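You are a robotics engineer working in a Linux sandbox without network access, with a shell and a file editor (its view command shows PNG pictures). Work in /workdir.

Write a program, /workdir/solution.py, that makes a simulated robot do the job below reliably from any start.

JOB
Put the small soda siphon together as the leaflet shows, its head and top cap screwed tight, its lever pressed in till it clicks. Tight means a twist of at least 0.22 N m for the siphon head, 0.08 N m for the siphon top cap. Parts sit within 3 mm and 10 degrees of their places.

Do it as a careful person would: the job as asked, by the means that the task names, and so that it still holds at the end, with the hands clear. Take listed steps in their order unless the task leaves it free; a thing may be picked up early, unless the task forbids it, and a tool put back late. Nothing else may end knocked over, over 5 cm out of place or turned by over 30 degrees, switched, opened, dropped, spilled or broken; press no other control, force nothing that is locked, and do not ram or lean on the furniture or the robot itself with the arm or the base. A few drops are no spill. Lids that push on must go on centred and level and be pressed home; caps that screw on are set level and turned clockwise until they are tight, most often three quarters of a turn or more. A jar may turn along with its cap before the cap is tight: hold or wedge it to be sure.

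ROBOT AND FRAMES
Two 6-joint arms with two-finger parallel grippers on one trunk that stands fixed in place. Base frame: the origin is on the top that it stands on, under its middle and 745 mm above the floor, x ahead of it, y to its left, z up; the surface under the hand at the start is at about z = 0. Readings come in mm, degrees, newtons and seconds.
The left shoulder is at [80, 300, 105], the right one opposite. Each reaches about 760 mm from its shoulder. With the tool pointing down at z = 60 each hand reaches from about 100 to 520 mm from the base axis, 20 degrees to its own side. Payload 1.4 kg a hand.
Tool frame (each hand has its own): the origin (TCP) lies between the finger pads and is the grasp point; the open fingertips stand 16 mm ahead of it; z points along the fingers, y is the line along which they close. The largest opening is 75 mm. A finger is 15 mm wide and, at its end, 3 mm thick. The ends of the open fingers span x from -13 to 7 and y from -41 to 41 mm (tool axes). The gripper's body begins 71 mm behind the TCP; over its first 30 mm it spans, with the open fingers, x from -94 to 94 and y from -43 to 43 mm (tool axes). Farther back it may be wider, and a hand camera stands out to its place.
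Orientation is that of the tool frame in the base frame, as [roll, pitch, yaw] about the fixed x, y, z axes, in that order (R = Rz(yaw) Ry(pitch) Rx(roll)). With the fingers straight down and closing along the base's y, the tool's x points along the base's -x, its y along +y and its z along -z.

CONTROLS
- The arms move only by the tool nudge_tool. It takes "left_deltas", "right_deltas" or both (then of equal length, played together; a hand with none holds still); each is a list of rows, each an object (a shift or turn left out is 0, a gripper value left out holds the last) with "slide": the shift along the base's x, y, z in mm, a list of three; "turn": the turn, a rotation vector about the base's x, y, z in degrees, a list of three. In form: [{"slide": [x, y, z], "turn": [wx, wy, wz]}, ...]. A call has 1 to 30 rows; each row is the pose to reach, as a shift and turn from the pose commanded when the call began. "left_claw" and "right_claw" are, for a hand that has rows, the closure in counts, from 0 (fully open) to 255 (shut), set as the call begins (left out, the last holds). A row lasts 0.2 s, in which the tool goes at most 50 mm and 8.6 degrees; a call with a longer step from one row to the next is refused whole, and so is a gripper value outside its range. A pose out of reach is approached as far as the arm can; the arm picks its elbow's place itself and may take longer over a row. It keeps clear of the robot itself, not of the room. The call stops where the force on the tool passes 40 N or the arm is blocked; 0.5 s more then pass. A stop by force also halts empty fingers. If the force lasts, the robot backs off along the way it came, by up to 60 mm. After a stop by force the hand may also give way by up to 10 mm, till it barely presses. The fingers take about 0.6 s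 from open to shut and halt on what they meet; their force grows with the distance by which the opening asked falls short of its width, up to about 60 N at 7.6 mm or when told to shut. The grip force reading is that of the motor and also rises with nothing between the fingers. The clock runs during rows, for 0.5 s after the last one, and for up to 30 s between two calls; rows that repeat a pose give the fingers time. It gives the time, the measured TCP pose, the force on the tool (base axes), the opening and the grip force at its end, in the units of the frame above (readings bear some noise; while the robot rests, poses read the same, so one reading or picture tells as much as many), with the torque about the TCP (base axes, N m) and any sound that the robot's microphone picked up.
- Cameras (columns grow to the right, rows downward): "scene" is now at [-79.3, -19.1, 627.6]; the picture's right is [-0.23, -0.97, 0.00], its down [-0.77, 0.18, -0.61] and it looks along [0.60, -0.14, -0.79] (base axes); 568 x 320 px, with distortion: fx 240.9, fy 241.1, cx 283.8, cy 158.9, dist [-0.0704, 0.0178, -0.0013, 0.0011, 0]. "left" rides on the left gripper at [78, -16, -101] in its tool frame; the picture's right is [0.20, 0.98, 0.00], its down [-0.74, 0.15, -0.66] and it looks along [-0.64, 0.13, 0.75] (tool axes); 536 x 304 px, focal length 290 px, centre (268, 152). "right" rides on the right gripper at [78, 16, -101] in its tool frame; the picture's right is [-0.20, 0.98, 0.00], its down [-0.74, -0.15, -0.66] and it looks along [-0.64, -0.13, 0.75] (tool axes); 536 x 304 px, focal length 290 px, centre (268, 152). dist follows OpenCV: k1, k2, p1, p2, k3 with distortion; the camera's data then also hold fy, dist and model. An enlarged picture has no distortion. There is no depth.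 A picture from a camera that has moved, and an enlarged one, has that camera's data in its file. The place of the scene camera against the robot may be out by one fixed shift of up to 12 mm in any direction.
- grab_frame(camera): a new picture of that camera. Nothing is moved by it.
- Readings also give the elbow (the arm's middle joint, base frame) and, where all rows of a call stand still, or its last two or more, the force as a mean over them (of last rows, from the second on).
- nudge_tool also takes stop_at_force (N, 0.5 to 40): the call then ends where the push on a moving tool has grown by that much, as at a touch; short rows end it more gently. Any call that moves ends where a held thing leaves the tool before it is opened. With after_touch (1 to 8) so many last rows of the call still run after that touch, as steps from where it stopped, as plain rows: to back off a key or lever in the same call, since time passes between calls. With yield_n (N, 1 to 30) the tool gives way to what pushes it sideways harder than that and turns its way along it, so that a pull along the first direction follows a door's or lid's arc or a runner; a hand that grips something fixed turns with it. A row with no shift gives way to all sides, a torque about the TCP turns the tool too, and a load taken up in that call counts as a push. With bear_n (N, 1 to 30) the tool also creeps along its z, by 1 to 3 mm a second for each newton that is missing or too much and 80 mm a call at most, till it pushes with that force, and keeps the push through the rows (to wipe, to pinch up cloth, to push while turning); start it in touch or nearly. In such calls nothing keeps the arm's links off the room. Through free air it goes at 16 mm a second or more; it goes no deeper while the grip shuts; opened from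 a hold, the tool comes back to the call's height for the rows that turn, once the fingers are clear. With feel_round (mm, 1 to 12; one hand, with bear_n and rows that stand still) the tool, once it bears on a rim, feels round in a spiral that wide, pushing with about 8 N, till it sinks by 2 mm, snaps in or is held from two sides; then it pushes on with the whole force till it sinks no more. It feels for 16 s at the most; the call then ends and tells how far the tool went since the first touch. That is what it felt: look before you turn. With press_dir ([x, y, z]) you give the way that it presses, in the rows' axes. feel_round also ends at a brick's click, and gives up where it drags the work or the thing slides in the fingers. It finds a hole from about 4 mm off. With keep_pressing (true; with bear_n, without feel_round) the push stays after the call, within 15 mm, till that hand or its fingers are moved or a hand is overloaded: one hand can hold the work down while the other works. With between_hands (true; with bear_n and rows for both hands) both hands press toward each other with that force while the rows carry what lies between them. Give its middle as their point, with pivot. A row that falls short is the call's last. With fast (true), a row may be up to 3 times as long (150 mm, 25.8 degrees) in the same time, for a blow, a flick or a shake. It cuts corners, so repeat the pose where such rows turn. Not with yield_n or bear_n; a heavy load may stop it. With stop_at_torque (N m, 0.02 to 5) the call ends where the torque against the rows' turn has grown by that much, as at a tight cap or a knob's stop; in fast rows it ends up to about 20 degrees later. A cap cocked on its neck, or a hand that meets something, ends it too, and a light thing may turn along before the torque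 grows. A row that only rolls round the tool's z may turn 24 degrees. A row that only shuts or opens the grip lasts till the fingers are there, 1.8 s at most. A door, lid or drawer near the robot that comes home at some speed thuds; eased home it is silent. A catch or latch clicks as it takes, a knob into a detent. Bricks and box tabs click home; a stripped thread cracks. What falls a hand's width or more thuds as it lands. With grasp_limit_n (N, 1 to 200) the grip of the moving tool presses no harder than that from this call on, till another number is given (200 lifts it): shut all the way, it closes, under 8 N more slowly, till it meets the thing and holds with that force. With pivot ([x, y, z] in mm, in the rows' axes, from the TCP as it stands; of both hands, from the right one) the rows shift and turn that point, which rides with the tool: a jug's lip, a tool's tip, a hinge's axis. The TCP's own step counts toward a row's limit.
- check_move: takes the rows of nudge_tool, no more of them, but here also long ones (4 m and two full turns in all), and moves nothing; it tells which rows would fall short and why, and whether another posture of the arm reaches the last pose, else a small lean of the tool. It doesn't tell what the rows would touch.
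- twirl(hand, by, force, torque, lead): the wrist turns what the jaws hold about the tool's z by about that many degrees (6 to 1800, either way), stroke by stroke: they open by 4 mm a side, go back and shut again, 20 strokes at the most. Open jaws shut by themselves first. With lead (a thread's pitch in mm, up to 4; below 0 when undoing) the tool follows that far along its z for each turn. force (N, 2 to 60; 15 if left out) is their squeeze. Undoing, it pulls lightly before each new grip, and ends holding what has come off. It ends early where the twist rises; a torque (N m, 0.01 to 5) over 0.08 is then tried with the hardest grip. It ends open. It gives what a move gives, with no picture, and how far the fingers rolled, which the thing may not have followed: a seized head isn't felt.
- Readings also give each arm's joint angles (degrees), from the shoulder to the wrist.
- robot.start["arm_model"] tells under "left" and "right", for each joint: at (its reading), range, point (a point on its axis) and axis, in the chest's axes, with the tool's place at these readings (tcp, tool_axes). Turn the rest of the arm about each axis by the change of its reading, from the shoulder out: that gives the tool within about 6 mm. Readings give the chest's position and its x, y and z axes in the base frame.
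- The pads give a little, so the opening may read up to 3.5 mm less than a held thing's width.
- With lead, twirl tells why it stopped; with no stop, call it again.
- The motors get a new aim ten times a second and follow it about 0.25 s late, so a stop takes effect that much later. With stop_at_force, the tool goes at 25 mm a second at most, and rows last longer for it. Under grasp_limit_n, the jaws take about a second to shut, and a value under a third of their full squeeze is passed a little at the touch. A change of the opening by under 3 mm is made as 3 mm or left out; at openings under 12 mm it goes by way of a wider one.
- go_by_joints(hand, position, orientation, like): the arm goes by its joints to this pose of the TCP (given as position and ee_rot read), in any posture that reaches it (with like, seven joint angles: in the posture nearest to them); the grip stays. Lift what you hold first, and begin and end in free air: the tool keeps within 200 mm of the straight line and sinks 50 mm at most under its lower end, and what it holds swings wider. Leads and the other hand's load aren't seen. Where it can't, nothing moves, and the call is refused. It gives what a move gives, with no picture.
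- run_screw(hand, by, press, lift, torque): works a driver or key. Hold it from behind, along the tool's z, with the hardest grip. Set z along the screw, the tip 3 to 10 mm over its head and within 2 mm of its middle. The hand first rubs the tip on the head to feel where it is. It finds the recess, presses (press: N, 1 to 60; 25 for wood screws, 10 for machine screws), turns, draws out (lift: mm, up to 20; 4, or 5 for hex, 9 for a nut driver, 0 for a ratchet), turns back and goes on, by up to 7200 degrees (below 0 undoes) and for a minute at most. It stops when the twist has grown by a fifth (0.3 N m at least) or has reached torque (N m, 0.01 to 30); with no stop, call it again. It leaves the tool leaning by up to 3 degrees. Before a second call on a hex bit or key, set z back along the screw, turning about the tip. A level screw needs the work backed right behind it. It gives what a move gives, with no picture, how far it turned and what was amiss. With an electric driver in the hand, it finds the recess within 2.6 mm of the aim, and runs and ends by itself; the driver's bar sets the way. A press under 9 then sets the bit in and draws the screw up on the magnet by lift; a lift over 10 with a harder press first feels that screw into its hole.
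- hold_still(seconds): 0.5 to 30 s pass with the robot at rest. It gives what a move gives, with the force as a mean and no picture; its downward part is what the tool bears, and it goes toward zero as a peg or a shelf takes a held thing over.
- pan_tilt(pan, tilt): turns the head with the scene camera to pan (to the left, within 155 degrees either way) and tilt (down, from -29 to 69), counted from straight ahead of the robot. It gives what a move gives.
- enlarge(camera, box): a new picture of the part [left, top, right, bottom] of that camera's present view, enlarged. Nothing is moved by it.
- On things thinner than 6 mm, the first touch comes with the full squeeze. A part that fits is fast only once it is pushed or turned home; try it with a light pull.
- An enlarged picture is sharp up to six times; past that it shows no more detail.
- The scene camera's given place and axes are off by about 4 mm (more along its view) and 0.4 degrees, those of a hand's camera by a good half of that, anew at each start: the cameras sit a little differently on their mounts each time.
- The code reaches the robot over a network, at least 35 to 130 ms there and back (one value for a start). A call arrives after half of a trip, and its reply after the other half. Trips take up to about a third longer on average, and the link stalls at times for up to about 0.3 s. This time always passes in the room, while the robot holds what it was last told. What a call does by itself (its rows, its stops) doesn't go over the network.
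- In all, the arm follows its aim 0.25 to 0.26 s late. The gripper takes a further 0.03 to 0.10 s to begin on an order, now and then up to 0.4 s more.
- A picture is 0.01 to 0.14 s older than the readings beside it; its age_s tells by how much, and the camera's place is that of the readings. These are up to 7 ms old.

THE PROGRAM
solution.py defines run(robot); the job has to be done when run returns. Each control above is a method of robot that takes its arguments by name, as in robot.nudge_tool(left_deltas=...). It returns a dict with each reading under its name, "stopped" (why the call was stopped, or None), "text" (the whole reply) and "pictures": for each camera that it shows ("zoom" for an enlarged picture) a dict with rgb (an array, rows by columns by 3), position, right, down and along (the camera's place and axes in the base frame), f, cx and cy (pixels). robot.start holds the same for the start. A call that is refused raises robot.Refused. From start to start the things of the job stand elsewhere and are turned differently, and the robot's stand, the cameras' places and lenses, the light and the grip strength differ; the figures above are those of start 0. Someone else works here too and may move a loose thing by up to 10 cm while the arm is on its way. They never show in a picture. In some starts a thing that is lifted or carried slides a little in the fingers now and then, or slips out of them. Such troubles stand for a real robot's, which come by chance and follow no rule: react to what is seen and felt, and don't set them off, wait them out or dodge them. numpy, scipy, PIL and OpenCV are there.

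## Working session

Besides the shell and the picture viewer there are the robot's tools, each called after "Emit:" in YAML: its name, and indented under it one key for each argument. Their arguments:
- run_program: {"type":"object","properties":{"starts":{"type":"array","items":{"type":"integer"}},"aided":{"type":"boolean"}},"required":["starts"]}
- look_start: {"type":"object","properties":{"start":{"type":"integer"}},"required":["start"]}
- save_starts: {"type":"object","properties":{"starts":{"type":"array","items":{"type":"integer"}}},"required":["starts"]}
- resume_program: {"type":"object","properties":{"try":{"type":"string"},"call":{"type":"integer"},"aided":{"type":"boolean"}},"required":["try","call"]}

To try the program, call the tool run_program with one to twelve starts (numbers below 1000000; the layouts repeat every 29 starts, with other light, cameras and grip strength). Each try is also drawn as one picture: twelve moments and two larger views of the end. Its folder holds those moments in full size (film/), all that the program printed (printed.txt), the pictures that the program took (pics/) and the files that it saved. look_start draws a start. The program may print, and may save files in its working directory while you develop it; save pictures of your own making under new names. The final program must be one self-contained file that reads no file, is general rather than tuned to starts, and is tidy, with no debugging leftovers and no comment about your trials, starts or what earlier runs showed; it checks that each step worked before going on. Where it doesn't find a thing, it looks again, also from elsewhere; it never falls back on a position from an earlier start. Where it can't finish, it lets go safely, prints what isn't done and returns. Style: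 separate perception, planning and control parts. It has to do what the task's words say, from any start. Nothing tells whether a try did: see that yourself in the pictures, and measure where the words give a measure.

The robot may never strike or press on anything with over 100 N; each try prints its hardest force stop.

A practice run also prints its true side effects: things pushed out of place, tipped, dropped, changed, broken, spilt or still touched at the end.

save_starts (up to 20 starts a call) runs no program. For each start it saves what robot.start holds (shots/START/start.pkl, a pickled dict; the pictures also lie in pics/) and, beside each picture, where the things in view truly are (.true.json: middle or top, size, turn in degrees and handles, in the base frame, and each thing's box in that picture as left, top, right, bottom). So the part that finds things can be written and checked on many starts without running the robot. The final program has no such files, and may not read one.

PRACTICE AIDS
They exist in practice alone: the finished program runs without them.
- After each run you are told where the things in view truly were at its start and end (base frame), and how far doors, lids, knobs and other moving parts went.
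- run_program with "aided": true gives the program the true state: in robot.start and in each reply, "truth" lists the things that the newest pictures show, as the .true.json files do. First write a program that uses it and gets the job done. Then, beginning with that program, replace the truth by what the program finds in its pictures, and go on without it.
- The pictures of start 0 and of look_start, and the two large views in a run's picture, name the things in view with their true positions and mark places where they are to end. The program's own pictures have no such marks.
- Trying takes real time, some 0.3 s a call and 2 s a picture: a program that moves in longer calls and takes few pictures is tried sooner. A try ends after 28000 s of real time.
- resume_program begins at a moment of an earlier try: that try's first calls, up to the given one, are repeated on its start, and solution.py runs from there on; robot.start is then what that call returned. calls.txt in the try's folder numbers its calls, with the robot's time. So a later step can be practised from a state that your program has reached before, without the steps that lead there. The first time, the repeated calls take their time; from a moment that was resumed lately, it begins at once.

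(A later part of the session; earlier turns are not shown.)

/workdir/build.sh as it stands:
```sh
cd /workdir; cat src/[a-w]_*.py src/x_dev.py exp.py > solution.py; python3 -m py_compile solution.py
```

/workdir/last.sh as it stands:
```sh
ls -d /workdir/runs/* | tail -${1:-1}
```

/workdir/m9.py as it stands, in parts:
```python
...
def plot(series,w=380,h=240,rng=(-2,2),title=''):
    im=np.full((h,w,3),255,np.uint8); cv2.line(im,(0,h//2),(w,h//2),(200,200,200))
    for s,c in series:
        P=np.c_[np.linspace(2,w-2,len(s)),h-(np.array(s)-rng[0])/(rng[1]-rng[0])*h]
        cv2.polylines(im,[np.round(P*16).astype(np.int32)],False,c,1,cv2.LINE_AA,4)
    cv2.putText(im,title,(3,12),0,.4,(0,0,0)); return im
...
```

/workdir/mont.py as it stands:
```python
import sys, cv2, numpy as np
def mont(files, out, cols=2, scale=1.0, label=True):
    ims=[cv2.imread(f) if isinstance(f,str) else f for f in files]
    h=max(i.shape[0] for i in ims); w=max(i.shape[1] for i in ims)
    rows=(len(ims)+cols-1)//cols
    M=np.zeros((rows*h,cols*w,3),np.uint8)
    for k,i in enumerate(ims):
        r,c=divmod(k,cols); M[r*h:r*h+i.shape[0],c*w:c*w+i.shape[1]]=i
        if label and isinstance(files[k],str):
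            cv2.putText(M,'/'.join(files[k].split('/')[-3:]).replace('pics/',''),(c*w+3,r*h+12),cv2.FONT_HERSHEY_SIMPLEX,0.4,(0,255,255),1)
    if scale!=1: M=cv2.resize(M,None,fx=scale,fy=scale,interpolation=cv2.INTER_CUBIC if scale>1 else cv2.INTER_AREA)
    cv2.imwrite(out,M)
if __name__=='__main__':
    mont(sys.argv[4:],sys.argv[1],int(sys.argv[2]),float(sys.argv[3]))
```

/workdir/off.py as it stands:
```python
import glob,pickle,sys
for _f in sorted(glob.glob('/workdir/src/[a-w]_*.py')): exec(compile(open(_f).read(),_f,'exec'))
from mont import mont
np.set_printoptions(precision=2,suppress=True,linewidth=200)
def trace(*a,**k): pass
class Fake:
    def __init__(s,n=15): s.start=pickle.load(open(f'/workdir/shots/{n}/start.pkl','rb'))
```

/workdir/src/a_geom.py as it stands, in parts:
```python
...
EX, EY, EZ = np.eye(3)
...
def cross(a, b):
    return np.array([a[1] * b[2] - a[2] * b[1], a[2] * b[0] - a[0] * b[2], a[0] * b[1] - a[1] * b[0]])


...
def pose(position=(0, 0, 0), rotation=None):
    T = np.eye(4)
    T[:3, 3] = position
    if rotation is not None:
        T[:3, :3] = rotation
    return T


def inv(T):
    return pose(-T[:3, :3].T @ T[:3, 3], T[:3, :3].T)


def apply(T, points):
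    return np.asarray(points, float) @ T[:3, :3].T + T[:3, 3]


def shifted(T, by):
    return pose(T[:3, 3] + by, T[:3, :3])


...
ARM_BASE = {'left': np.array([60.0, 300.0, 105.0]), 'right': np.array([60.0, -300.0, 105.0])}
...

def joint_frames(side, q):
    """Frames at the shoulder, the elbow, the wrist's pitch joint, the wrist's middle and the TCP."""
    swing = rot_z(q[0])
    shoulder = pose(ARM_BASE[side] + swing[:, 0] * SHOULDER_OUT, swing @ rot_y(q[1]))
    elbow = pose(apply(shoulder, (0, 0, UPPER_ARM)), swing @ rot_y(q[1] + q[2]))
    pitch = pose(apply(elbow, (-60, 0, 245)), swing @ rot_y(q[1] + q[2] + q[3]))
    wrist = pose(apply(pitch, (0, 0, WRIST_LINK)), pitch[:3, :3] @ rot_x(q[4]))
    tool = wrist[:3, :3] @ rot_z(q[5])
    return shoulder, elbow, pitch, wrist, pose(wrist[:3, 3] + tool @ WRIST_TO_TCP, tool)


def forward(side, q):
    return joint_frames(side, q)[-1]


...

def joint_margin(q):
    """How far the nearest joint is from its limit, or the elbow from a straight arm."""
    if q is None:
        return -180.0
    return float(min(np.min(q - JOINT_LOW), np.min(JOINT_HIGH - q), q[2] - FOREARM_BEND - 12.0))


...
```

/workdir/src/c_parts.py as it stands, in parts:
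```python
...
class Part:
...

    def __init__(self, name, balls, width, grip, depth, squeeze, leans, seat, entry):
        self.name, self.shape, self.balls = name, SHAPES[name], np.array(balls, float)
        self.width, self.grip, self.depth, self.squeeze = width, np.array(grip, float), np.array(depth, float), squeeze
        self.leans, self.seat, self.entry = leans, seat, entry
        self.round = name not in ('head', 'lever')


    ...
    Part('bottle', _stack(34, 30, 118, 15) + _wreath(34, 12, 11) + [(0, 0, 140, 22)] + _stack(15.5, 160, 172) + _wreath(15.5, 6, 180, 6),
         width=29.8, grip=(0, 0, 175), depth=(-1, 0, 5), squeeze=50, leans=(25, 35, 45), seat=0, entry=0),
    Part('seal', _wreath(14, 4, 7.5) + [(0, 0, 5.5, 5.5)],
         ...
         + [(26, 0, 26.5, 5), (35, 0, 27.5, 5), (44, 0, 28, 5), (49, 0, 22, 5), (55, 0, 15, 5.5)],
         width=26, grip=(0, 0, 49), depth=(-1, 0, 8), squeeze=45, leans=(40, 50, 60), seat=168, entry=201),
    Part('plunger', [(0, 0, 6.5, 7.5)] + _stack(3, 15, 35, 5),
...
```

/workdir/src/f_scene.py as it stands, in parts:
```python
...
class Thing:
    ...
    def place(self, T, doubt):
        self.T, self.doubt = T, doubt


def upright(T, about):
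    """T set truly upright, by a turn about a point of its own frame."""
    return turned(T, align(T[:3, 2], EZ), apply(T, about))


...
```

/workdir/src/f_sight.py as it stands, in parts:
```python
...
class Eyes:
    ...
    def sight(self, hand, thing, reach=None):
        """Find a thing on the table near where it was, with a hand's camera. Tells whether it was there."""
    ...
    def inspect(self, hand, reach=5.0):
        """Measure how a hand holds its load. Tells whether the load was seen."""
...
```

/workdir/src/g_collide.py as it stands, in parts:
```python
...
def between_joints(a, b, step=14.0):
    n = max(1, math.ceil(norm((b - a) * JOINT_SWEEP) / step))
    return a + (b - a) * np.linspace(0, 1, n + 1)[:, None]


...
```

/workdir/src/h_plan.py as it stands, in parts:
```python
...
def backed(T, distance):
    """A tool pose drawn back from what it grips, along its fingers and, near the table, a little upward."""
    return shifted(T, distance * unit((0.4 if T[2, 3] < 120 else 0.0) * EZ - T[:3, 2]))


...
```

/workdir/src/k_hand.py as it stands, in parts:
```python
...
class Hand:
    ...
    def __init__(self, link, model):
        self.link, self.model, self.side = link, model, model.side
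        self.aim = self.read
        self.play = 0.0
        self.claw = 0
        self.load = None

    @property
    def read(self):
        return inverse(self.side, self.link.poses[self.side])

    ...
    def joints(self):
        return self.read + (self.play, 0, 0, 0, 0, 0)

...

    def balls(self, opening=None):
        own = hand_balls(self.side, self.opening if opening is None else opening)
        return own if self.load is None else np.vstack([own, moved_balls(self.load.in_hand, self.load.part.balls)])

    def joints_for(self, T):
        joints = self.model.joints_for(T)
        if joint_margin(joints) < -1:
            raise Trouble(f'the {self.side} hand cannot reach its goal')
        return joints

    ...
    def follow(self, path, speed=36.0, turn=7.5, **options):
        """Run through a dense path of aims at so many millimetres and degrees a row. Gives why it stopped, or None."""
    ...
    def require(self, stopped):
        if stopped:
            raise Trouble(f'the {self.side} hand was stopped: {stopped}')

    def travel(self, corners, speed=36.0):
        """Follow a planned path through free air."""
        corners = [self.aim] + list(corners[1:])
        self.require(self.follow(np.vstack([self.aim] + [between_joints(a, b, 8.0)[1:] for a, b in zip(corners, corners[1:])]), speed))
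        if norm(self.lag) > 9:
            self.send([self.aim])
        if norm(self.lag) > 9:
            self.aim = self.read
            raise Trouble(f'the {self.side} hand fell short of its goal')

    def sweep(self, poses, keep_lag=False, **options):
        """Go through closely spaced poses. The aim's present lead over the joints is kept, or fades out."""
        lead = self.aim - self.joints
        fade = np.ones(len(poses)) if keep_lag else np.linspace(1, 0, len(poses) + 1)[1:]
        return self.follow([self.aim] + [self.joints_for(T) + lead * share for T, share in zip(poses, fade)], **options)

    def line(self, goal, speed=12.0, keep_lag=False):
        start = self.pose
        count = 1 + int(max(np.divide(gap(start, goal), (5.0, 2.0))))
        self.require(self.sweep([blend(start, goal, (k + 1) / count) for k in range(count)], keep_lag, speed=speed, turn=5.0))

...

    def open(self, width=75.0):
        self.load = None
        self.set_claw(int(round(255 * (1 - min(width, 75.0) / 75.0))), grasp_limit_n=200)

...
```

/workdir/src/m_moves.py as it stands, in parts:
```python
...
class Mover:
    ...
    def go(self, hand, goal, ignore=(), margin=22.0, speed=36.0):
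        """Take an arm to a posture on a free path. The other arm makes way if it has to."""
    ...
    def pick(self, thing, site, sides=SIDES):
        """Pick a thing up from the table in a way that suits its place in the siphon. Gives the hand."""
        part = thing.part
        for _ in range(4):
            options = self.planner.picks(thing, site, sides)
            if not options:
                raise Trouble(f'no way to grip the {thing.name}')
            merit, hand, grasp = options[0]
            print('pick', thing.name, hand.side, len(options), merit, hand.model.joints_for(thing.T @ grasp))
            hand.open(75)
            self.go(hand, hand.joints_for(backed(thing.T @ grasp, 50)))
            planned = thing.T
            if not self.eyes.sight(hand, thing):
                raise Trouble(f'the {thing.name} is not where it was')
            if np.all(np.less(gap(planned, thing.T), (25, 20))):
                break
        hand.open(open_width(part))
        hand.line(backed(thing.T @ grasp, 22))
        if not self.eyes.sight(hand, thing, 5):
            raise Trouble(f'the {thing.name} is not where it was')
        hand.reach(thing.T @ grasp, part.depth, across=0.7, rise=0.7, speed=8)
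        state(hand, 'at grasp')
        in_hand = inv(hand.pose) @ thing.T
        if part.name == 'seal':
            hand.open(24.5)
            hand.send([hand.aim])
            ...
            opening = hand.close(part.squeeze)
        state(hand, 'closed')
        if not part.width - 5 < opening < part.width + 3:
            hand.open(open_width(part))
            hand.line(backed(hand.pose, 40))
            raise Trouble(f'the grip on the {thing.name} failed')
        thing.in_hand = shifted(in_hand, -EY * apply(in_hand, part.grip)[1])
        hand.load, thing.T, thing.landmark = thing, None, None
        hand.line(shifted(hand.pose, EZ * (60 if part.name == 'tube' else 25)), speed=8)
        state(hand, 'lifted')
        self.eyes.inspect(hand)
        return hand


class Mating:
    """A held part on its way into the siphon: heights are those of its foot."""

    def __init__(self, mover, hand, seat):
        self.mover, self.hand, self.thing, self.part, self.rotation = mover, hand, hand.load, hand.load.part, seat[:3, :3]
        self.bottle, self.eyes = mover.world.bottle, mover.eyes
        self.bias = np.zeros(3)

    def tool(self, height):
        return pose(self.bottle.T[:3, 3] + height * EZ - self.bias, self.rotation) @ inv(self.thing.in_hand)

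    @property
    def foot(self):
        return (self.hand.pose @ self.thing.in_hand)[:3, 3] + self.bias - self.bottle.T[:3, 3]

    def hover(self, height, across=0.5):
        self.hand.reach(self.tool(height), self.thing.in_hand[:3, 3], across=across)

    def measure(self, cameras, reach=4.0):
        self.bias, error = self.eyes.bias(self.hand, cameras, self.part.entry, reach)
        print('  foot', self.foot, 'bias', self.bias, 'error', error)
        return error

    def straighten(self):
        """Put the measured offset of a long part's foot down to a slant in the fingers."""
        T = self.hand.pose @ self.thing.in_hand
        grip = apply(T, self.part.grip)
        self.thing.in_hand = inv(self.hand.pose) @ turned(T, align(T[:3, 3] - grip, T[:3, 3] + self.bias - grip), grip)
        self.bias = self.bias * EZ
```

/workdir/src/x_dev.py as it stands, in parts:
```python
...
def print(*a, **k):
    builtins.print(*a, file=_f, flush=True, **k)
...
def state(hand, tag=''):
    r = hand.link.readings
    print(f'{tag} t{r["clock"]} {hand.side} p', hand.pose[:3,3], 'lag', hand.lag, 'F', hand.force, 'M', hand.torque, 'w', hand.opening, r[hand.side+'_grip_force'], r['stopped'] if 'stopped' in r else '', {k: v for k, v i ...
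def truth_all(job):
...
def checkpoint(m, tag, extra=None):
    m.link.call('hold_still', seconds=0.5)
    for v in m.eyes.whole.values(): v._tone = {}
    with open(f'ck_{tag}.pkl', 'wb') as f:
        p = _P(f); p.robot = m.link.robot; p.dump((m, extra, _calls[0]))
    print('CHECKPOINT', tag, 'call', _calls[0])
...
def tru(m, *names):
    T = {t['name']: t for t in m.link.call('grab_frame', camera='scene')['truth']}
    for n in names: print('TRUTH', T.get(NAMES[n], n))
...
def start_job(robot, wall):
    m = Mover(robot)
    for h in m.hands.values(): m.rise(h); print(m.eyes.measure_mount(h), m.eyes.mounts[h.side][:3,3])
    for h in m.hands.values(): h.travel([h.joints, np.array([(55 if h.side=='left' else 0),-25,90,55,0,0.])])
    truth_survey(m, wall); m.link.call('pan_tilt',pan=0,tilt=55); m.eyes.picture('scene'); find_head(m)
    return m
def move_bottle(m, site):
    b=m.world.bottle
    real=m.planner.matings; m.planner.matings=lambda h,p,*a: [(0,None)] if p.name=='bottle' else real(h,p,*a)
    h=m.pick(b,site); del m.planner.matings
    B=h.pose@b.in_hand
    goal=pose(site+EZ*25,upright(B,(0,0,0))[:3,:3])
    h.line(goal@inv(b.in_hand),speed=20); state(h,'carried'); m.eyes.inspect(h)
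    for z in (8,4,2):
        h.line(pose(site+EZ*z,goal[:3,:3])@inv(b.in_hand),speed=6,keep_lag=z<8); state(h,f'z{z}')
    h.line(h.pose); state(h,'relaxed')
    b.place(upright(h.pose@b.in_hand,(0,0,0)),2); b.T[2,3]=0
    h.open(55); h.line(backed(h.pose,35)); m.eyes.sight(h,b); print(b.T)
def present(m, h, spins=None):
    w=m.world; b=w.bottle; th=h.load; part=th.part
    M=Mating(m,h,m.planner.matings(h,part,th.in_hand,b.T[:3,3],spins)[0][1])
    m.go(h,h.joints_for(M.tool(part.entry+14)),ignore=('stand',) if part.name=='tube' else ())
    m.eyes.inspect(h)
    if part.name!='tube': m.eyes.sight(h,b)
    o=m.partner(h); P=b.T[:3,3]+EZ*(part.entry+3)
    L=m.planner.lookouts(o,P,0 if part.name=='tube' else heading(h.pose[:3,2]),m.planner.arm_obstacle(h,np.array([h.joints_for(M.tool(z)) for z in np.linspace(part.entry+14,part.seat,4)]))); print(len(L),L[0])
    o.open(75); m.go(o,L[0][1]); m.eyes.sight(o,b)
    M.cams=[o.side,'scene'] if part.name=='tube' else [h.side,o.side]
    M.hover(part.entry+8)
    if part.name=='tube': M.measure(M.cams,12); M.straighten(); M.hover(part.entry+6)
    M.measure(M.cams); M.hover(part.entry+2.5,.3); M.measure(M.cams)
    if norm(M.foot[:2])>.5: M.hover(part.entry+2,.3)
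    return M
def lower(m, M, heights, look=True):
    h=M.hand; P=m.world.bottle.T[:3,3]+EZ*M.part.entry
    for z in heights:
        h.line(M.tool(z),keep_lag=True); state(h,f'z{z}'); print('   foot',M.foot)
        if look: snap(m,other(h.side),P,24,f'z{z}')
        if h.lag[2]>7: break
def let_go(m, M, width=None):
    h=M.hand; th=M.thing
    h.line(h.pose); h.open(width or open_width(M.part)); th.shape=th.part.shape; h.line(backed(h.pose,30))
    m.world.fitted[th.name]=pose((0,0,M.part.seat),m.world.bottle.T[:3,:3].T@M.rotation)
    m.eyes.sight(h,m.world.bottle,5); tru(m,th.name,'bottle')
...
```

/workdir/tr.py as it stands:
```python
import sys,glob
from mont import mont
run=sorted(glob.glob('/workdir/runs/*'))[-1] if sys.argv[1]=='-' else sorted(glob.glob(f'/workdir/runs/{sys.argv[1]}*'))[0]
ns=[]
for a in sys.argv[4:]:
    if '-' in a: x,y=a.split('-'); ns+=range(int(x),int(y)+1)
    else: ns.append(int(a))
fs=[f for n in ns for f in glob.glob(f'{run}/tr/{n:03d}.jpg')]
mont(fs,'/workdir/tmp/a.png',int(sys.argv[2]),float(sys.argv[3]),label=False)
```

```bash
cd /workdir && cat $(sh last.sh)/out.txt | cut -c1-250 | sed -n 11,60p | grep -v "^left\|^chest"; cat > lg.py <<'EOF'
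import pickle,glob,numpy as np
def load(run):
    f=open(glob.glob(f'/workdir/runs/{run}*/log.pkl')[0],'rb'); L=[]
    while True:
        try: L.append(pickle.load(f))
        except EOFError: return L
EOF
cat > t3.py <<'EOF'
from off import *
from lg import load
import matplotlib; matplotlib.use('Agg'); import matplotlib.pyplot as plt
L=[l for l in load('017') if l['side']=='right' and len(l['aims']) in(1,3) and np.abs(l['aims'][-1]-l['a0']).max()>0.05]
fig,ax=plt.subplots(2,6,figsize=(22,9))
for r,ld in enumerate((None,'bottle')):
    S=[l for l in L if l['load']==ld]
    for j in range(6):
        for k,l in enumerate(S):
            ax[r,j].plot(l['aims'][-1][j]-l['q0'][j],l['aims'][-1][j]-l['q'][j],('o' if len(l['aims'])==1 else 'x'),color='rb'[k>=len(S)//2])
        ax[r,j].grid(); ax[r,j].set_title(f'joint {j} {ld}: lead after vs lead before')
plt.tight_layout(); plt.savefig('tmp/a.png',dpi=75)
EOF
python3 t3.py
```

```text
  # 1 head 0.57 n260 [110.59  57.28  23.84] axis [14.53 55.42]
  # 2 sight bottle 0.72 n100 [469.37 -16.24  -5.07] axis [ 2.81 -0.64]
  # 3 sight bottle 0.70 n125 [478.97 -12.33   2.03] axis [ 0.57 -1.13]
65.5
up t96.5 right p [464.24 -26.03 129.22] lag [-11.97  -6.85 -36.1 ] F [ 0.4  0.2 -5.5] M [ 0.08 -0.03  0.  ] w 65.5 54.1 None {}
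  # 4 inspect bottle 0.62 n140 [458.27 -29.62  19.07] axis [4.65 2.92]
  # 5 inspect bottle 0.64 n141 [458.63 -29.1   23.15] axis [3.28 3.18]
clock: 127.8
right_position: [464.3, -23.9, 137.3]
right_ee_rot: [174.5, 55.4, -148.4]
right_contact_force: [-0.4, -1.6, -5.9]
right_mean force: [-1.19, -1.1, -5.32]
right_wrist_torque: [0.05, -0.01, -0.02]
right_grip_width: 65.5
right_grip_force: 54.3
right_joint angles: [32.8, 11.1, 0.0, 105.2, 8.3, 85.5, 0.7]
right_elbow: [118.9, -261.9, 364.1]
head pan, tilt: [0.0, 55.0]
moved t131.4 right p [314.   -41.28 141.72] lag [ -8.39  -9.12 -25.81] F [ 2.1  1.7 -2.5] M [ 0.04 -0.03  0.05] w 65.5 53.8 None {}
  # 6 inspect bottle 0.63 n142 [315.02 -42.14  31.38] axis [1.67 1.81]
  # 7 inspect bottle 0.63 n141 [313.18 -44.28  32.78] axis [1.41 1.34]Traceback (most recent call last):
  File "/workdir/t3.py", line 3, in <module>
    import matplotlib; matplotlib.use('Agg'); import matplotlib.pyplot as plt
    ^^^^^^^^^^^^^^^^^
ModuleNotFoundError: No module named 'matplotlib'
```

```bash
cd /workdir && cat > plot.py <<'EOF'
import cv2,numpy as np
def panels(P,cols,out='/workdir/tmp/a.png',w=300,h=260):
    rows=(len(P)+cols-1)//cols; im=np.full((rows*h,cols*w,3),255,np.uint8)
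    C=[(0,0,220),(220,60,0),(0,160,0),(0,0,0),(200,0,200),(0,160,220)]
    for i,(title,series) in enumerate(P):
        ox,oy=(i%cols)*w,(i//cols)*h; A=np.vstack([np.array(s,float).reshape(-1,2) for s in series]); lo,hi=A.min(0),A.max(0); pad=(hi-lo)*.05+1e-6; lo-=pad; hi+=pad
        f=lambda p:(int(ox+35+(p[0]-lo[0])/(hi[0]-lo[0])*(w-40)),int(oy+h-20-(p[1]-lo[1])/(hi[1]-lo[1])*(h-40)))
        for ax in (0,1):
            st=10**np.floor(np.log10((hi-lo)[ax]/3)); st*= 1 if (hi-lo)[ax]/st<7 else 2 if (hi-lo)[ax]/st<14 else 5
            for v in np.arange(np.ceil(lo[ax]/st)*st,hi[ax],st):
                a,b=(f((v,lo[1])),f((v,hi[1]))) if ax==0 else (f((lo[0],v)),f((hi[0],v)))
                cv2.line(im,a,b,(150,)*3 if abs(v)<1e-9 else (225,)*3); cv2.putText(im,f'{v:.3g}' if abs(v)>1e-9 else '0',(a[0]-8,a[1]+13) if ax==0 else (ox+2,a[1]+4),0,.33,(0,0,0),1,cv2.LINE_AA)
        for s,c in zip(series,C*5):
            for p in np.array(s,float).reshape(-1,2): cv2.circle(im,f(p),2,c,-1,cv2.LINE_AA)
        cv2.putText(im,title,(ox+35,oy+13),0,.42,(0,0,0),1,cv2.LINE_AA)
    cv2.imwrite(out,im)
EOF
cat > t3.py <<'EOF'
from off import *
from lg import load
from plot import panels
L=[l for l in load('017') if l['side']=='right' and len(l['aims']) in(1,3) and np.abs(l['aims'][-1]-l['a0']).max()>0.05 and np.ptp(l['aims'],axis=0).max()==0]
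P=[]
for r,ld in enumerate((None,'bottle')):
    S=[l for l in L if l['load']==ld]; print(len(S))
    for j in range(6):
        P.append((f'joint {j} {ld}',[[(l['aims'][-1][j]-l['q0'][j],l['aims'][-1][j]-l['q'][j]) for l in part if len(l['aims'])==n] for part in (S[:len(S)//2],S[len(S)//2:]) for n in (1,3)]))
panels(P,6,w=280,h=330)
for l in (S[5],S[-1]):
    fr=joint_frames('right',l['q']); c=apply(fr[-1],(0,0,5))-20*EZ
    print(l['q'],[np.cross(c-F[:3,3],-EZ)@F[:3,1] for F in fr[:3]],np.cross(c-fr[3][:3,3],-EZ)@fr[3][:3,0],np.cross(c-fr[3][:3,3],-EZ)@fr[3][:3,2])
EOF
python3 t3.py
```

```text
65
61
[ 32.69  11.25 105.16   7.39  -3.04   2.4 ] [np.float64(476.722870996209), np.float64(425.2324383706142), np.float64(179.108980632227)] 6.0759719346981615 -2.827969711633458
[ 46.11 -13.63 135.06   2.61   6.29   8.95] [np.float64(356.823876003529), np.float64(419.03006623490376), np.float64(178.69112859006282)] -6.700486673357374 -3.006287070808761
```

View /workdir/tmp/a.png

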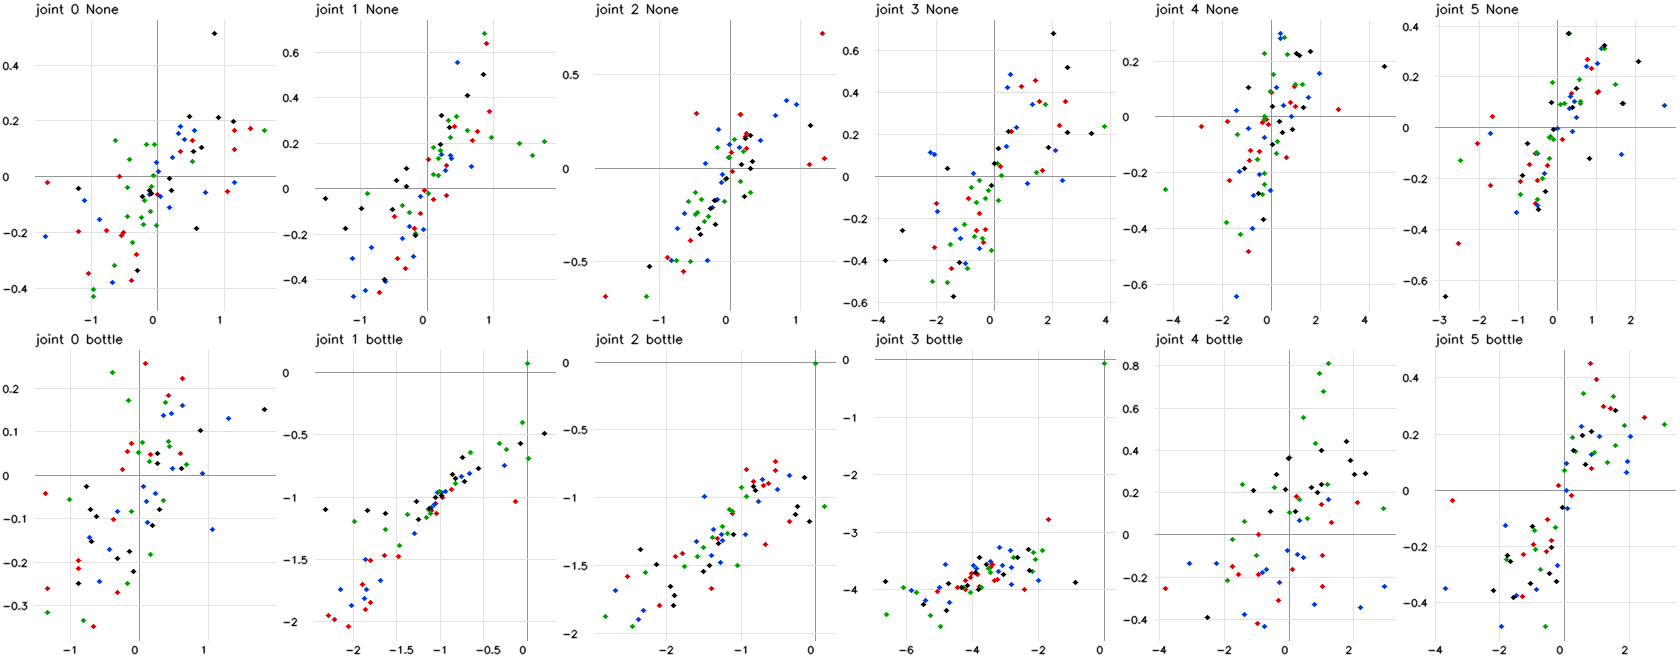

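```bash
cd /workdir && python3 - <<'EOF'
p='/workdir/src/a_geom.py'; s=open(p).read()
s=s.replace('''def joint_margin(q):''','''def levers(side, q, point):
    """Each joint's torque (N m) for a unit force (N) at a point of the tool's frame and for a unit torque, along x, y and z."""
    shoulder, elbow, pitch, wrist, tool = joint_frames(side, q)
    axes = np.array([EZ, shoulder[:3, 1], elbow[:3, 1], pitch[:3, 1], wrist[:3, 0], wrist[:3, 2]])
    centres = np.array([ARM_BASE[side]] + [F[:3, 3] for F in (shoulder, elbow, pitch, wrist, wrist)])
    return np.c_[np.cross(axes, apply(tool, point) - centres) / 1000, axes]


def joint_margin(q):''')
s=s.replace('''

def joint_frames''','''JOINT_SPRING = np.radians([80.0, 80.0, 80.0, 10.0, 10.0, 10.0])
JOINT_FRICTION = np.array([0.3, 0.45, 0.45, 0.05, 0.04, 0.04])


def joint_frames''',1)
open(p,'w').write(s)

p='/workdir/src/k_hand.py'; s=open(p).read()
s=s.replace('''        self.load = None

    @property
    def read''','''        self.load = None
        self.push, self.push_point, self.twist = np.zeros(3), np.zeros(3), 0.0

    @property
    def read''')
a=s.index("    @property\n    def lag"); b=s.index("    def balls(")
s=s[:a]+'''    @property
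    def lag(self):
        """How far the TCP is from where its aim should hold it: large where something is in the way."""
        return self.link.poses[self.side][:3, 3] - forward(self.side, self.aim - self.lead(self.read))[:3, 3]

    def lead(self, joints):
        """How far the aim must be ahead of the soft joints for the hand's push and its twist about the upright."""
        if not self.push.any() and not self.twist:
            return np.zeros(6)
        return levers(self.side, joints, self.push_point) @ np.r_[self.push, 0, 0, self.twist] / JOINT_SPRING

    def exert(self, up=0.0, point=(0, 0, 0), twist=0.0):
        """From the next move on, push upward with so many newtons at a point of the tool's frame, and twist."""
        self.push, self.push_point, self.twist = up * EZ, np.array(point, float), twist

    def effort(self, point=(0, 0, 0), twisting=False):
        """The force with which a point of the tool's frame pushes on the room, and the twist, by the strain of the joints."""
        A = levers(self.side, self.read, point)[:, [0, 1, 2, 5] if twisting else [0, 1, 2]]
        strain = (self.aim - self.read) * JOINT_SPRING
        return np.linalg.lstsq(A / JOINT_FRICTION[:, None], strain / JOINT_FRICTION, rcond=None)[0]

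'''+s[b:]
s=s.replace('''        corners = [self.aim] + list(corners[1:])
        self.require(self.follow(np.vstack([self.aim] + [between_joints(a, b, 8.0)[1:] for a, b in zip(corners, corners[1:])]), speed))
''','''        path = np.vstack([between_joints(a, b, 8.0)[1:] for a, b in zip(corners, corners[1:])])
        self.require(self.follow([self.aim] + [joints + self.lead(joints) for joints in path], speed))
''')
s=s.replace('''        """Go through closely spaced poses. The aim's present lead over the joints is kept, or fades out."""
        lead = self.aim - self.joints
        fade = np.ones(len(poses)) if keep_lag else np.linspace(1, 0, len(poses) + 1)[1:]
        return self.follow([self.aim] + [self.joints_for(T) + lead * share for T, share in zip(poses, fade)], **options)
''','''        """Go through closely spaced poses. The joints' present lag is kept, or fades out."""
        lag = self.aim - self.joints - self.lead(self.joints)
        fade = np.ones(len(poses)) if keep_lag else np.linspace(1, 0, len(poses) + 1)[1:]
        path = [self.joints_for(T) for T in poses]
        return self.follow([self.aim] + [q + self.lead(q) + lag * share for q, share in zip(path, fade)], **options)
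''')
s=s.replace('''    def open(self, width=75.0):
        self.load = None
''','''    def relax(self):
        """Stop pushing, and stay."""
        self.exert()
        self.line(self.pose, 8.0)

    def open(self, width=75.0):
        self.load = None
        self.exert()
''')
open(p,'w').write(s)

p='/workdir/src/m_moves.py'; s=open(p).read()
s=s.replace('''        hand.line(shifted(hand.pose, EZ * (60''','''        hand.exert(part.weight, apply(thing.in_hand, part.centre))
        hand.line(shifted(hand.pose, EZ * (60''')
s=s.replace("hand.line(backed(thing.T @ grasp, 22))","hand.line(backed(thing.T @ grasp, 45 if part.name == 'bottle' else 22))")
s=s.replace("hand.joints_for(backed(thing.T @ grasp, 50))","hand.joints_for(backed(thing.T @ grasp, 70 if part.name == 'bottle' else 50))")
open(p,'w').write(s)
p='/workdir/src/c_parts.py'; s=open(p).read()
s=s.replace("seat, entry):","seat, entry, weight=0.0, centre=(0, 0, 0)):").replace("        self.round =","        self.weight, self.centre = weight, centre\n        self.round =")
s=s.replace("width=29.8, grip=(0, 0, 175), depth=(-1, 0, 5), squeeze=50, leans=(25, 35, 45), seat=0, entry=0)","width=66, grip=(0, 0, 106), depth=(-1, 0, 5), squeeze=50, leans=(60, 68, 76), seat=0, entry=0, weight=3.8, centre=(0, 0, 80))")
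s=s.replace("seat=168, entry=201)","seat=168, entry=201, weight=0.7, centre=(3, 0, 25))")
open(p,'w').write(s)

p='/workdir/src/x_dev.py'; s=open(p).read()
a=s.index("    B=h.pose@b.in_hand"); b=s.index("def present")
s=s[:a]+'''    B=h.pose@b.in_hand; print(B)
    goal=pose(site+EZ*25,upright(B,(0,0,0))[:3,:3])
    h.line(goal@inv(b.in_hand),speed=20); state(h,'carried'); assert m.eyes.inspect(h)
    for z in (5,0,-3):
        h.line(pose(site+EZ*z,goal[:3,:3])@inv(b.in_hand),speed=6); state(h,f'z{z}'); print((h.pose@b.in_hand)[:3,2:].T)
    h.relax(); state(h,'relaxed')
    b.place(upright(h.pose@b.in_hand,(0,0,0)),2); b.T[2,3]=0
    h.open(75); h.line(backed(h.pose,55)); assert m.eyes.sight(h,b); print(b.T)
'''+s[b:]
s=s.replace("'F', hand.force, 'M', hand.torque","'E', hand.effort(twisting=True), 'F', hand.force, 'M', hand.torque")
s=s.replace("    h.line(h.pose); h.open(width","    h.relax(); h.open(width")
s=s.replace("m.go(o,L[0][1]); m.eyes.sight(o,b)","m.go(o,L[0][1]); assert m.eyes.sight(o,b)")
open(p,'w').write(s)
EOF
cat > exp.py <<'EOF'
def run(robot):
    m=start_job(robot,[-1,0,0,660]); w=m.world; b=w.bottle; site=np.array([300,-10,0.])
    move_bottle(m,site)
    M=present(m,m.pick(w.things['seal'],b.T[:3,3])); lower(m,M,(184,182),False); let_go(m,M)
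    M=present(m,m.pick(w.things['tube'],b.T[:3,3])); lower(m,M,(186,180,26),False); let_go(m,M)
    checkpoint(m,'a')
    M=present(m,m.pick(w.things['head'],b.T[:3,3]))
    checkpoint(m,'b',M)
    lower(m,M,(197,193,190,187,184,181,178,175,172,169))
    tru(m,'head')
    checkpoint(m,'c',M)
EOF
sh build.sh
```

```text
(no output)
```

Emit:
run_program:
  starts: [15]
  aided: true

```text
start 15: the program ran to its end; ended at 184 s after 181 calls; force stops 0; side effects: ss head is still touched; picture: runs/018_start15/film.png
truly, at the start (base frame, mm): small siphon bottle middle [478.0, -17.0, 93.0], turned -20.0 degrees; neck seal middle [219.0, 100.0, 6.0], turned -179.0 degrees; dip tube middle [407.0, 160.0, 100.0], turned -113.0 degrees; valve plunger middle [174.0, -135.0, 19.0], turned 61.0 degrees; siphon head middle [132.0, 83.0, 15.0], turned 166.0 degrees; siphon lever middle [349.0, -91.0, 7.0], turned 28.0 degrees; siphon top cap middle [517.0, -291.0, 14.0], turned -64.0 degrees; tube stand middle [407.0, 160.0, 25.0], turned -113.0 degrees; siphon leaflet middle [599.0, 345.0, 133.0], turned -90.0 degrees; bicarbonate box middle [655.0, -570.0, 85.0], turned -100.0 degrees
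truly, at the end (base frame, mm): small siphon bottle middle [300.0, -17.0, 93.0], turned -17.0 degrees; neck seal middle [300.0, -17.0, 185.0], turned 161.0 degrees; valve plunger middle [174.0, -135.0, 19.0], turned 61.0 degrees; siphon head middle [319.0, -23.0, 219.0], turned 160.0 degrees; siphon lever middle [349.0, -91.0, 7.0], turned 28.0 degrees; tube stand middle [407.0, 160.0, 25.0], turned -113.0 degrees
```

```bash
cd /workdir && cat $(sh last.sh)/out.txt | cut -c1-210 | tail -n +12 | grep -v "^pick\|at grasp"; python3 tr.py - 5 0.4 32-52
```

```text
  # 2 sight bottle 0.73 n92 [470.7  -13.22  -6.23] axis [ 3.64 -1.89]
  # 3 sight bottle 0.66 n162 [480.26 -14.07   1.67] axis [-0.36 -0.27]
closed t28.4 right p [472.7  -16.63 108.21] lag [-1.    0.26  1.23] E [ 0.65  0.54 -0.65 -0.03] F [-1.3 -0.3  1.2] M [-0.02  0.04 -0.05] w 65.0 54.4 None {}
lifted t31.0 right p [471.78 -16.99 126.32] lag [-0.75 -1.01 -7.15] E [-1.44 -1.03  5.44  0.03] F [ 0.2 -0.2 -5.7] M [ 0.05 -0.03  0.02] w 65.0 54.3 None {}
  # 4 inspect bottle 0.64 n129 [477.21 -13.29  17.98] axis [-1.16 -0.84]
[[  1.    -0.04  -0.02 477.21]
 [  0.04   1.    -0.01 -13.29]
 [  0.02   0.01   1.    17.98]
 [  0.     0.     0.     1.  ]]
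carried t34.1 right p [299.84 -10.75 132.7 ] lag [ 2.06  1.99 -0.2 ] E [-2.43 -1.7   5.58 -0.15] F [ 2.1  1.2 -2.2] M [0.02 0.01 0.03] w 64.1 50.1 None {}
  # 5 inspect bottle 0.57 n129 [303.73  -7.63  22.97] axis [-1.06 -0.86]
z5 t36.0 right p [298.66 -12.17 115.74] lag [-0.25 -0.3   1.72] E [0.62 0.61 2.75 0.01] F [-0.2 -0.1 -2.4] M [-0.02  0.02  0.01] w 64.1 50.4 None {}
[[ -0.01  -0.01   1.  ]
 [300.86 -10.32   6.66]]
z0 t37.1 right p [298.56 -11.67 111.13] lag [-0.03 -0.06  2.13] E [ 0.6   0.58  2.79 -0.02] F [-0.3 -0.1 -2. ] M [-0.07  0.   -0.02] w 64.1 50.3 None {}
[[ -0.01  -0.01   1.  ]
 [300.71  -9.72   2.04]]
z-3 t38.1 right p [299.39 -10.5  110.01] lag [0.53 1.47 4.15] E [ 0.75  0.66  2.47 -0.02] F [-1.1 -2.8 -5. ] M [ 0.07 -0.05  0.02] w 64.1 50.6 None {}
[[ -0.01  -0.01   1.  ]
 [301.93  -8.03   0.95]]
relaxed t39.7 right p [299.21 -10.65 109.3 ] lag [-0.45  0.07 -0.7 ] E [ 0.13 -0.01  0.11  0.02] F [-1.1 -1.7 -1.4] M [ 0.17 -0.12  0.04] w 64.1 50.2 None {}
  # 6 sight bottle 0.59 n135 [294.93 -10.33   0.31] axis [1.16 0.01]
[[  1.    -0.03   0.   298.34]
 [  0.03   1.     0.   -10.9 ]
 [  0.     0.     1.     0.  ]
 [  0.     0.     0.     1.  ]]
  # 7 sight seal 0.87 n171 [215.71 105.14  -3.94] axis [-0.25 -0.48]
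  # 8 sight seal 0.80 n247 [216.7  103.53   0.51] axis [ 0.03 -0.47]
closed t57.2 right p [213.76  99.56  21.24] lag [-0.75 -0.36  1.1 ] E [ 0.01  0.25 -0.53  0.01] F [ 0.2 -1.   1.5] M [-0.03  0.    0.  ] w 24.1 0.8 None {}
lifted t58.8 right p [213.16  98.44  41.44] lag [-0.5  -1.14 -4.78] E [-0.18 -0.59  1.82  0.  ] F [ 0.6  0.7 -0.8] M [ 0.01 -0.02  0.01] w 24.1 1.0 None {}
  # 9 inspect seal 0.52 n234 [212.85  98.8   23.2 ] axis [-0.56  0.96]
  # 10 inspect seal 0.55 n227 [295.67  -8.5  201.62] axis [-0.32 -0.38]
  # 11 sight bottle 0.73 n134 [299.23 -11.94  -1.97] axis [ 0.43 -0.1 ]
7 (np.float64(38.95180017423802), array([-59.65, -31.67, 121.56,  30.19, -12.49,  -8.07]))
  # 12 sight bottle 0.76 n61 [281.56 -30.85  -3.98] axis [2.86 1.97]
  # 13 compare right 0.62 0.53 n227 [299.55 -16.77 191.6 ] axis [-0.23 -0.07]
     bias right [-0.02  0.09  0.06] sight [ 0.6   0.56 -0.57] move [ 0.75  0.15 -0.68] sd [0.21 0.2  0.21]
  # 14 compare left 0.53 0.80 n158 [302.17 -15.26 190.61] axis [0.1  0.64]
     bias left [ 2.59  3.26 -1.9 ] sight [ 0.74 -0.66 -0.13] move [ 1.02 -0.76  0.23] sd [0.17 0.17 0.18]
  foot [  3.34   1.97 190.12] bias [ 2.88  2.76 -2.17] error 0.28321428165460333
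  # 15 compare right 0.64 0.53 n229 [295.98 -20.08 188.74] axis [-0.22 -0.05]
     bias right [ 0.15 -0.32 -0.17] sight [ 0.61  0.58 -0.54] move [ 0.75  0.54 -0.93] sd [0.2  0.2  0.19]
  # 16 compare left 0.53 0.82 n159 [298.72 -17.98 187.6 ] axis [0.04 0.45]
     bias left [ 2.52  3.18 -1.87] sight [ 0.74 -0.66 -0.13] move [-0.62  0.66  0.16] sd [0.17 0.17 0.18]
  foot [  0.27  -1.24 186.94] bias [ 3.08  2.4  -2.24] error 0.28755838584883703
z184 t84.7 right p [295.39 -21.35 207.34] lag [ 0.   -0.27  0.39] E [ 0.09  0.09 -0.17  0.04] F [-0.2  0.1  1.7] M [-0.02  0.04  0.02] w 24.1 1.1 None {}
   foot [  0.91  -0.18 186.98]
z182 t85.7 right p [295.21 -21.43 202.24] lag [ 0.41 -0.33  0.26] E [ 0.08  0.17 -0.11  0.02] F [2.1 1.3 2. ] M [-0.07  0.02 -0.01] w 24.1 1.3 None {}
   foot [  0.68  -0.34 181.87]
  # 17 sight bottle 0.75 n272 [297.3  -16.41   0.13] axis [ 0.39 -0.11]
TRUTH {'name': 'neck seal', 'centre': [300.0, -17.0, 185.0], 'size': [28.0, 28.0, 11.0], 'yaw': 160.0, 'tilt': 0, 'foot_top_z': [179.0, 190.0]}
TRUTH {'name': 'small siphon bottle', 'centre': [300.0, -17.0, 93.0], 'size': [66.0, 66.0, 185.0], 'yaw': -17.0, 'tilt': 0, 'foot_top_z': [0.0, 185.0]}
  # 18 sight tube 0.59 n94 [405.43 159.8   11.62] axis [0.02 1.  ]
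  # 19 sight tube 0.60 n124 [399.24 161.75  11.41] axis [2.23 0.1 ]
closed t99.9 left p [400.9  166.1  192.62] lag [-0.23  0.11 -0.84] E [-0.31  0.33  0.1  -0.02] F [-1.   0.   0.3] M [-0.03 -0.02  0.  ] w 10.6 24.1 None {}
lifted t102.3 left p [400.68 166.31 251.3 ] lag [-0.25  0.15 -1.33] E [-0.38  0.21  0.17  0.01] F [-1.1  0.  -1.9] M [ 0.01 -0.07 -0.01] w 10.6 24.0 None {}
  # 20 inspect tube 0.69 n160 [406.42 158.95  70.02] axis [-2.05  2.52]
  # 21 inspect tube 0.64 n150 [299.39 -15.87 204.33] axis [-0.17 -0.07]
11 (np.float64(41.81110812200538), array([ 23.22, -25.26, 114.89,  43.3 , -43.03, -28.49]))
  # 22 sight bottle 0.74 n144 [301.   -20.92  -1.18] axis [-0.5   0.29]
  # 23 compare right 0.75 0.68 n56 [297.16 -18.55 198.53] axis [-0.15  0.08]
     bias right [-0.57  0.17 -0.21] sight [ 0.32  0.94 -0.11] move [-0.63 -1.98  0.46] sd [0.26 0.17 0.29]
  # 24 compare scene 0.78 0.88 n76 [306.66 -15.32 199.85] axis [-0.27 -1.26]
     bias scene [0.17 3.1  0.03] sight [ 0.66 -0.03 -0.75] move [ 8.44 -1.35  1.28] sd [0.44 0.32 0.39]
  foot [  0.11   3.3  197.81] bias [ 0.46  3.09 -0.51] error 0.42623844406292105
  # 25 compare right 0.75 0.71 n60 [298.4  -18.41 195.79] axis [-0.24  0.12]
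     bias right [-0.41  0.1  -0.31] sight [ 0.32  0.94 -0.11] move [ 0.07 -0.1   0.11] sd [0.23 0.16 0.24]
  # 26 compare scene 0.78 0.91 n85 [306.87 -18.35 196.84] axis [-0.65 -0.48]
     bias scene [-0.38  0.31 -0.35] sight [ 0.67 -0.03 -0.74] move [ 0.04  0.01 -0.05] sd [0.48 0.32 0.43]
  foot [  0.13   0.25 195.31] bias [-0.35  0.3  -0.33] error 0.39968717221628025
  # 27 compare right 0.75 0.72 n64 [298.64 -19.08 193.1 ] axis [-0.18  0.42]
     bias right [-0.01 -0.02 -0.2 ] sight [ 0.32  0.94 -0.11] move [-0.03 -0.04 -0.04] sd [0.22 0.16 0.23]
  # 28 compare scene 0.77 0.92 n85 [306.64 -18.76 194.61] axis [-0.52 -0.18]
     bias scene [-0.11  0.55 -0.12] sight [ 0.67 -0.03 -0.74] move [-0.32 -0.    0.26] sd [0.49 0.31 0.45]
  foot [  0.46  -0.17 192.63] bias [ 0.17  0.52 -0.27] error 0.39412503438388025
z186 t126.2 left p [299.93 -18.99 365.17] lag [ 1.24 -0.26 -3.1 ] E [-0.3   0.32  0.64  0.05] F [-0.6  2.8 -5. ] M [-0.11  0.04 -0.02] w 10.6 24.0 None {}
   foot [  0.08   1.11 183.65]
z180 t127.0 left p [298.55 -17.98 362.96] lag [ 0.68 -0.02 -1.68] E [-0.07 -0.02  0.42  0.03] F [ 1.9 -2.5  4.5] M [ 0.05  0.01 -0.03] w 10.6 23.7 None {}
   foot [ -0.24   0.01 181.42]
z26 t130.6 left p [298.81 -18.13 208.02] lag [ 0.31  0.16 -0.87] E [-0.2  -0.09  0.25  0.01] F [ 0.9 -1.2  1.6] M [ 0.02  0.04 -0.02] w 10.6 23.9 None {}
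   foot [ 0.51 -0.12 26.48]
  # 29 sight bottle 0.55 n256 [301.21 -22.06   0.78] axis [-0.87  1.09]
TRUTH {'name': 'dip tube', 'centre': [299.0, -18.0, 113.0], 'size': [22.0, 22.0, 176.0], 'yaw': -136.0, 'tilt': 0, 'foot_top_z': [25.0, 201.0]}
TRUTH {'name': 'small siphon bottle', 'centre': [300.0, -17.0, 93.0], 'size': [66.0, 66.0, 185.0], 'yaw': -17.0, 'tilt': 0, 'foot_top_z': [0.0, 185.0]}
CHECKPOINT a call 131
  # 30 sight head 0.53 n165 [101.98  54.68  21.65] axis [14.16 55.52]
  # 31 sight head 0.54 n345 [102.34  55.39  20.07] axis [13.66 55.63]
closed t150.9 right p [112.36 100.54  27.45] lag [-0.13  0.09  0.38] E [-0.03 -0.07 -0.11  0.03] F [-0.8 -0.8  0.2] M [-0.01 -0.01 -0.04] w 25.2 41.5 None {}
lifted t152.5 right p [111.83  99.64  47.65] lag [ 0.01 -1.02 -4.8 ] E [ 0.05  0.1   2.46 -0.  ] F [ 0.  -0.4 -3.2] M [ 0.03 -0.02  0.  ] w 25.2 41.1 None {}
  # 32 inspect head 0.68 n396 [102.18  53.87  40.97] axis [12.22 55.98]
  # 33 inspect head 0.70 n396 [300.57 -14.99 216.09] axis [-1.49 -2.69]
  # 34 sight bottle 0.00 n0 [297.66 -18.51   0.  ] axis [0. 0.]
15 (np.float64(36.290207052094), array([-60.08, -31.14, 117.82,  33.66, -10.23, -10.  ]))
  # 35 sight bottle 0.57 n206 [297.03 -19.9   -0.14] axis [ 0.48 -0.09]
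  # 36 compare right 0.66 0.66 n513 [298.73 -17.48 208.4 ] axis [0.17 0.1 ]
     bias right [-0.64  1.55 -1.7 ] sight [0.73 0.62 0.29] move [-1.35 -1.41 -0.18] sd [0.19 0.24 0.26]
  # 37 compare left 0.55 0.69 n120 [301.35 -14.71 208.11] axis [1.4  0.94]
     bias left [ 2.17  2.63 -0.45] sight [ 0.75 -0.64 -0.13] move [-0.53  0.53 -0.19] sd [0.17 0.17 0.22]
  foot [  2.24   4.15 207.91] bias [ 1.57  3.19 -0.54] error 0.30138533997650985
  # 38 compare right 0.78 0.67 n501 [297.06 -21.78 202.16] axis [0.27 0.19]
     bias right [-0.24  1.41 -2.2 ] sight [0.71 0.63 0.32] move [-2.59 -2.38 -1.04] sd [0.17 0.18 0.19]
  # 39 compare left 0.59 0.63 n127 [299.87 -19.28 202.27] axis [1.49 0.99]
     bias left [ 2.11  2.49 -0.08] sight [ 0.75 -0.64 -0.13] move [0.05 0.03 0.05] sd [0.17 0.18 0.23]
  foot [  0.81  -0.34 201.47] bias [ 1.79  3.   -0.74] error 0.27243734102176687
CHECKPOINT b call 169
z197 t179.2 right p [292.03 -27.2  248.71] lag [-0.61  0.02  2.91] E [1.98 1.82 0.98 0.07] F [ 0.7 -0.6  1.6] M [-0.03  0.02 -0.07] w 25.2 40.7 None {}
   foot [  0.88   0.13 202.36]
  # 40 z197
z193 t180.4 right p [291.57 -28.06 238.02] lag [-0.54 -0.66  1.5 ] E [ 1.36  2.45  0.5  -0.11] F [-0.7  0.1  0.6] M [-0.06  0.05 -0.02] w 25.2 41.0 None {}
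   foot [  0.36  -0.83 191.65]
  # 41 z193
z190 t181.3 right p [292.21 -27.48 236.32] lag [-0.55 -0.3   1.42] E [ 0.9   1.92  0.54 -0.14] F [ 0.1 -1.1  1.2] M [-0.03 -0.01  0.06] w 25.2 40.6 None {}
   foot [  0.78  -0.34 189.92]
  # 42 z190
z187 t182.1 right p [292.28 -27.05 235.1 ] lag [ 0.28 -0.18  3.13] E [ 0.24  1.27  0.66 -0.17] F [1.4 0.4 1.7] M [-0.12  0.08  0.03] w 25.2 40.9 None {}
   foot [  0.9    0.19 188.73]
  # 43 z187
z184 t183.2 right p [291.95 -27.16 235.07] lag [ 0.91 -0.21  7.86] E [ 0.35  0.57  0.08 -0.01] F [1.3 0.9 2.6] M [-0.11  0.09 -0.01] w 25.2 40.5 None {}
   foot [  1.09   0.61 188.82]
  # 44 z184
TRUTH {'name': 'siphon head', 'centre': [319.0, -23.0, 219.0], 'size': [79.0, 40.0, 59.0], 'yaw': 160.0, 'tilt': 1, 'foot_top_z': [189.0, 249.0]}
CHECKPOINT c call 181
```

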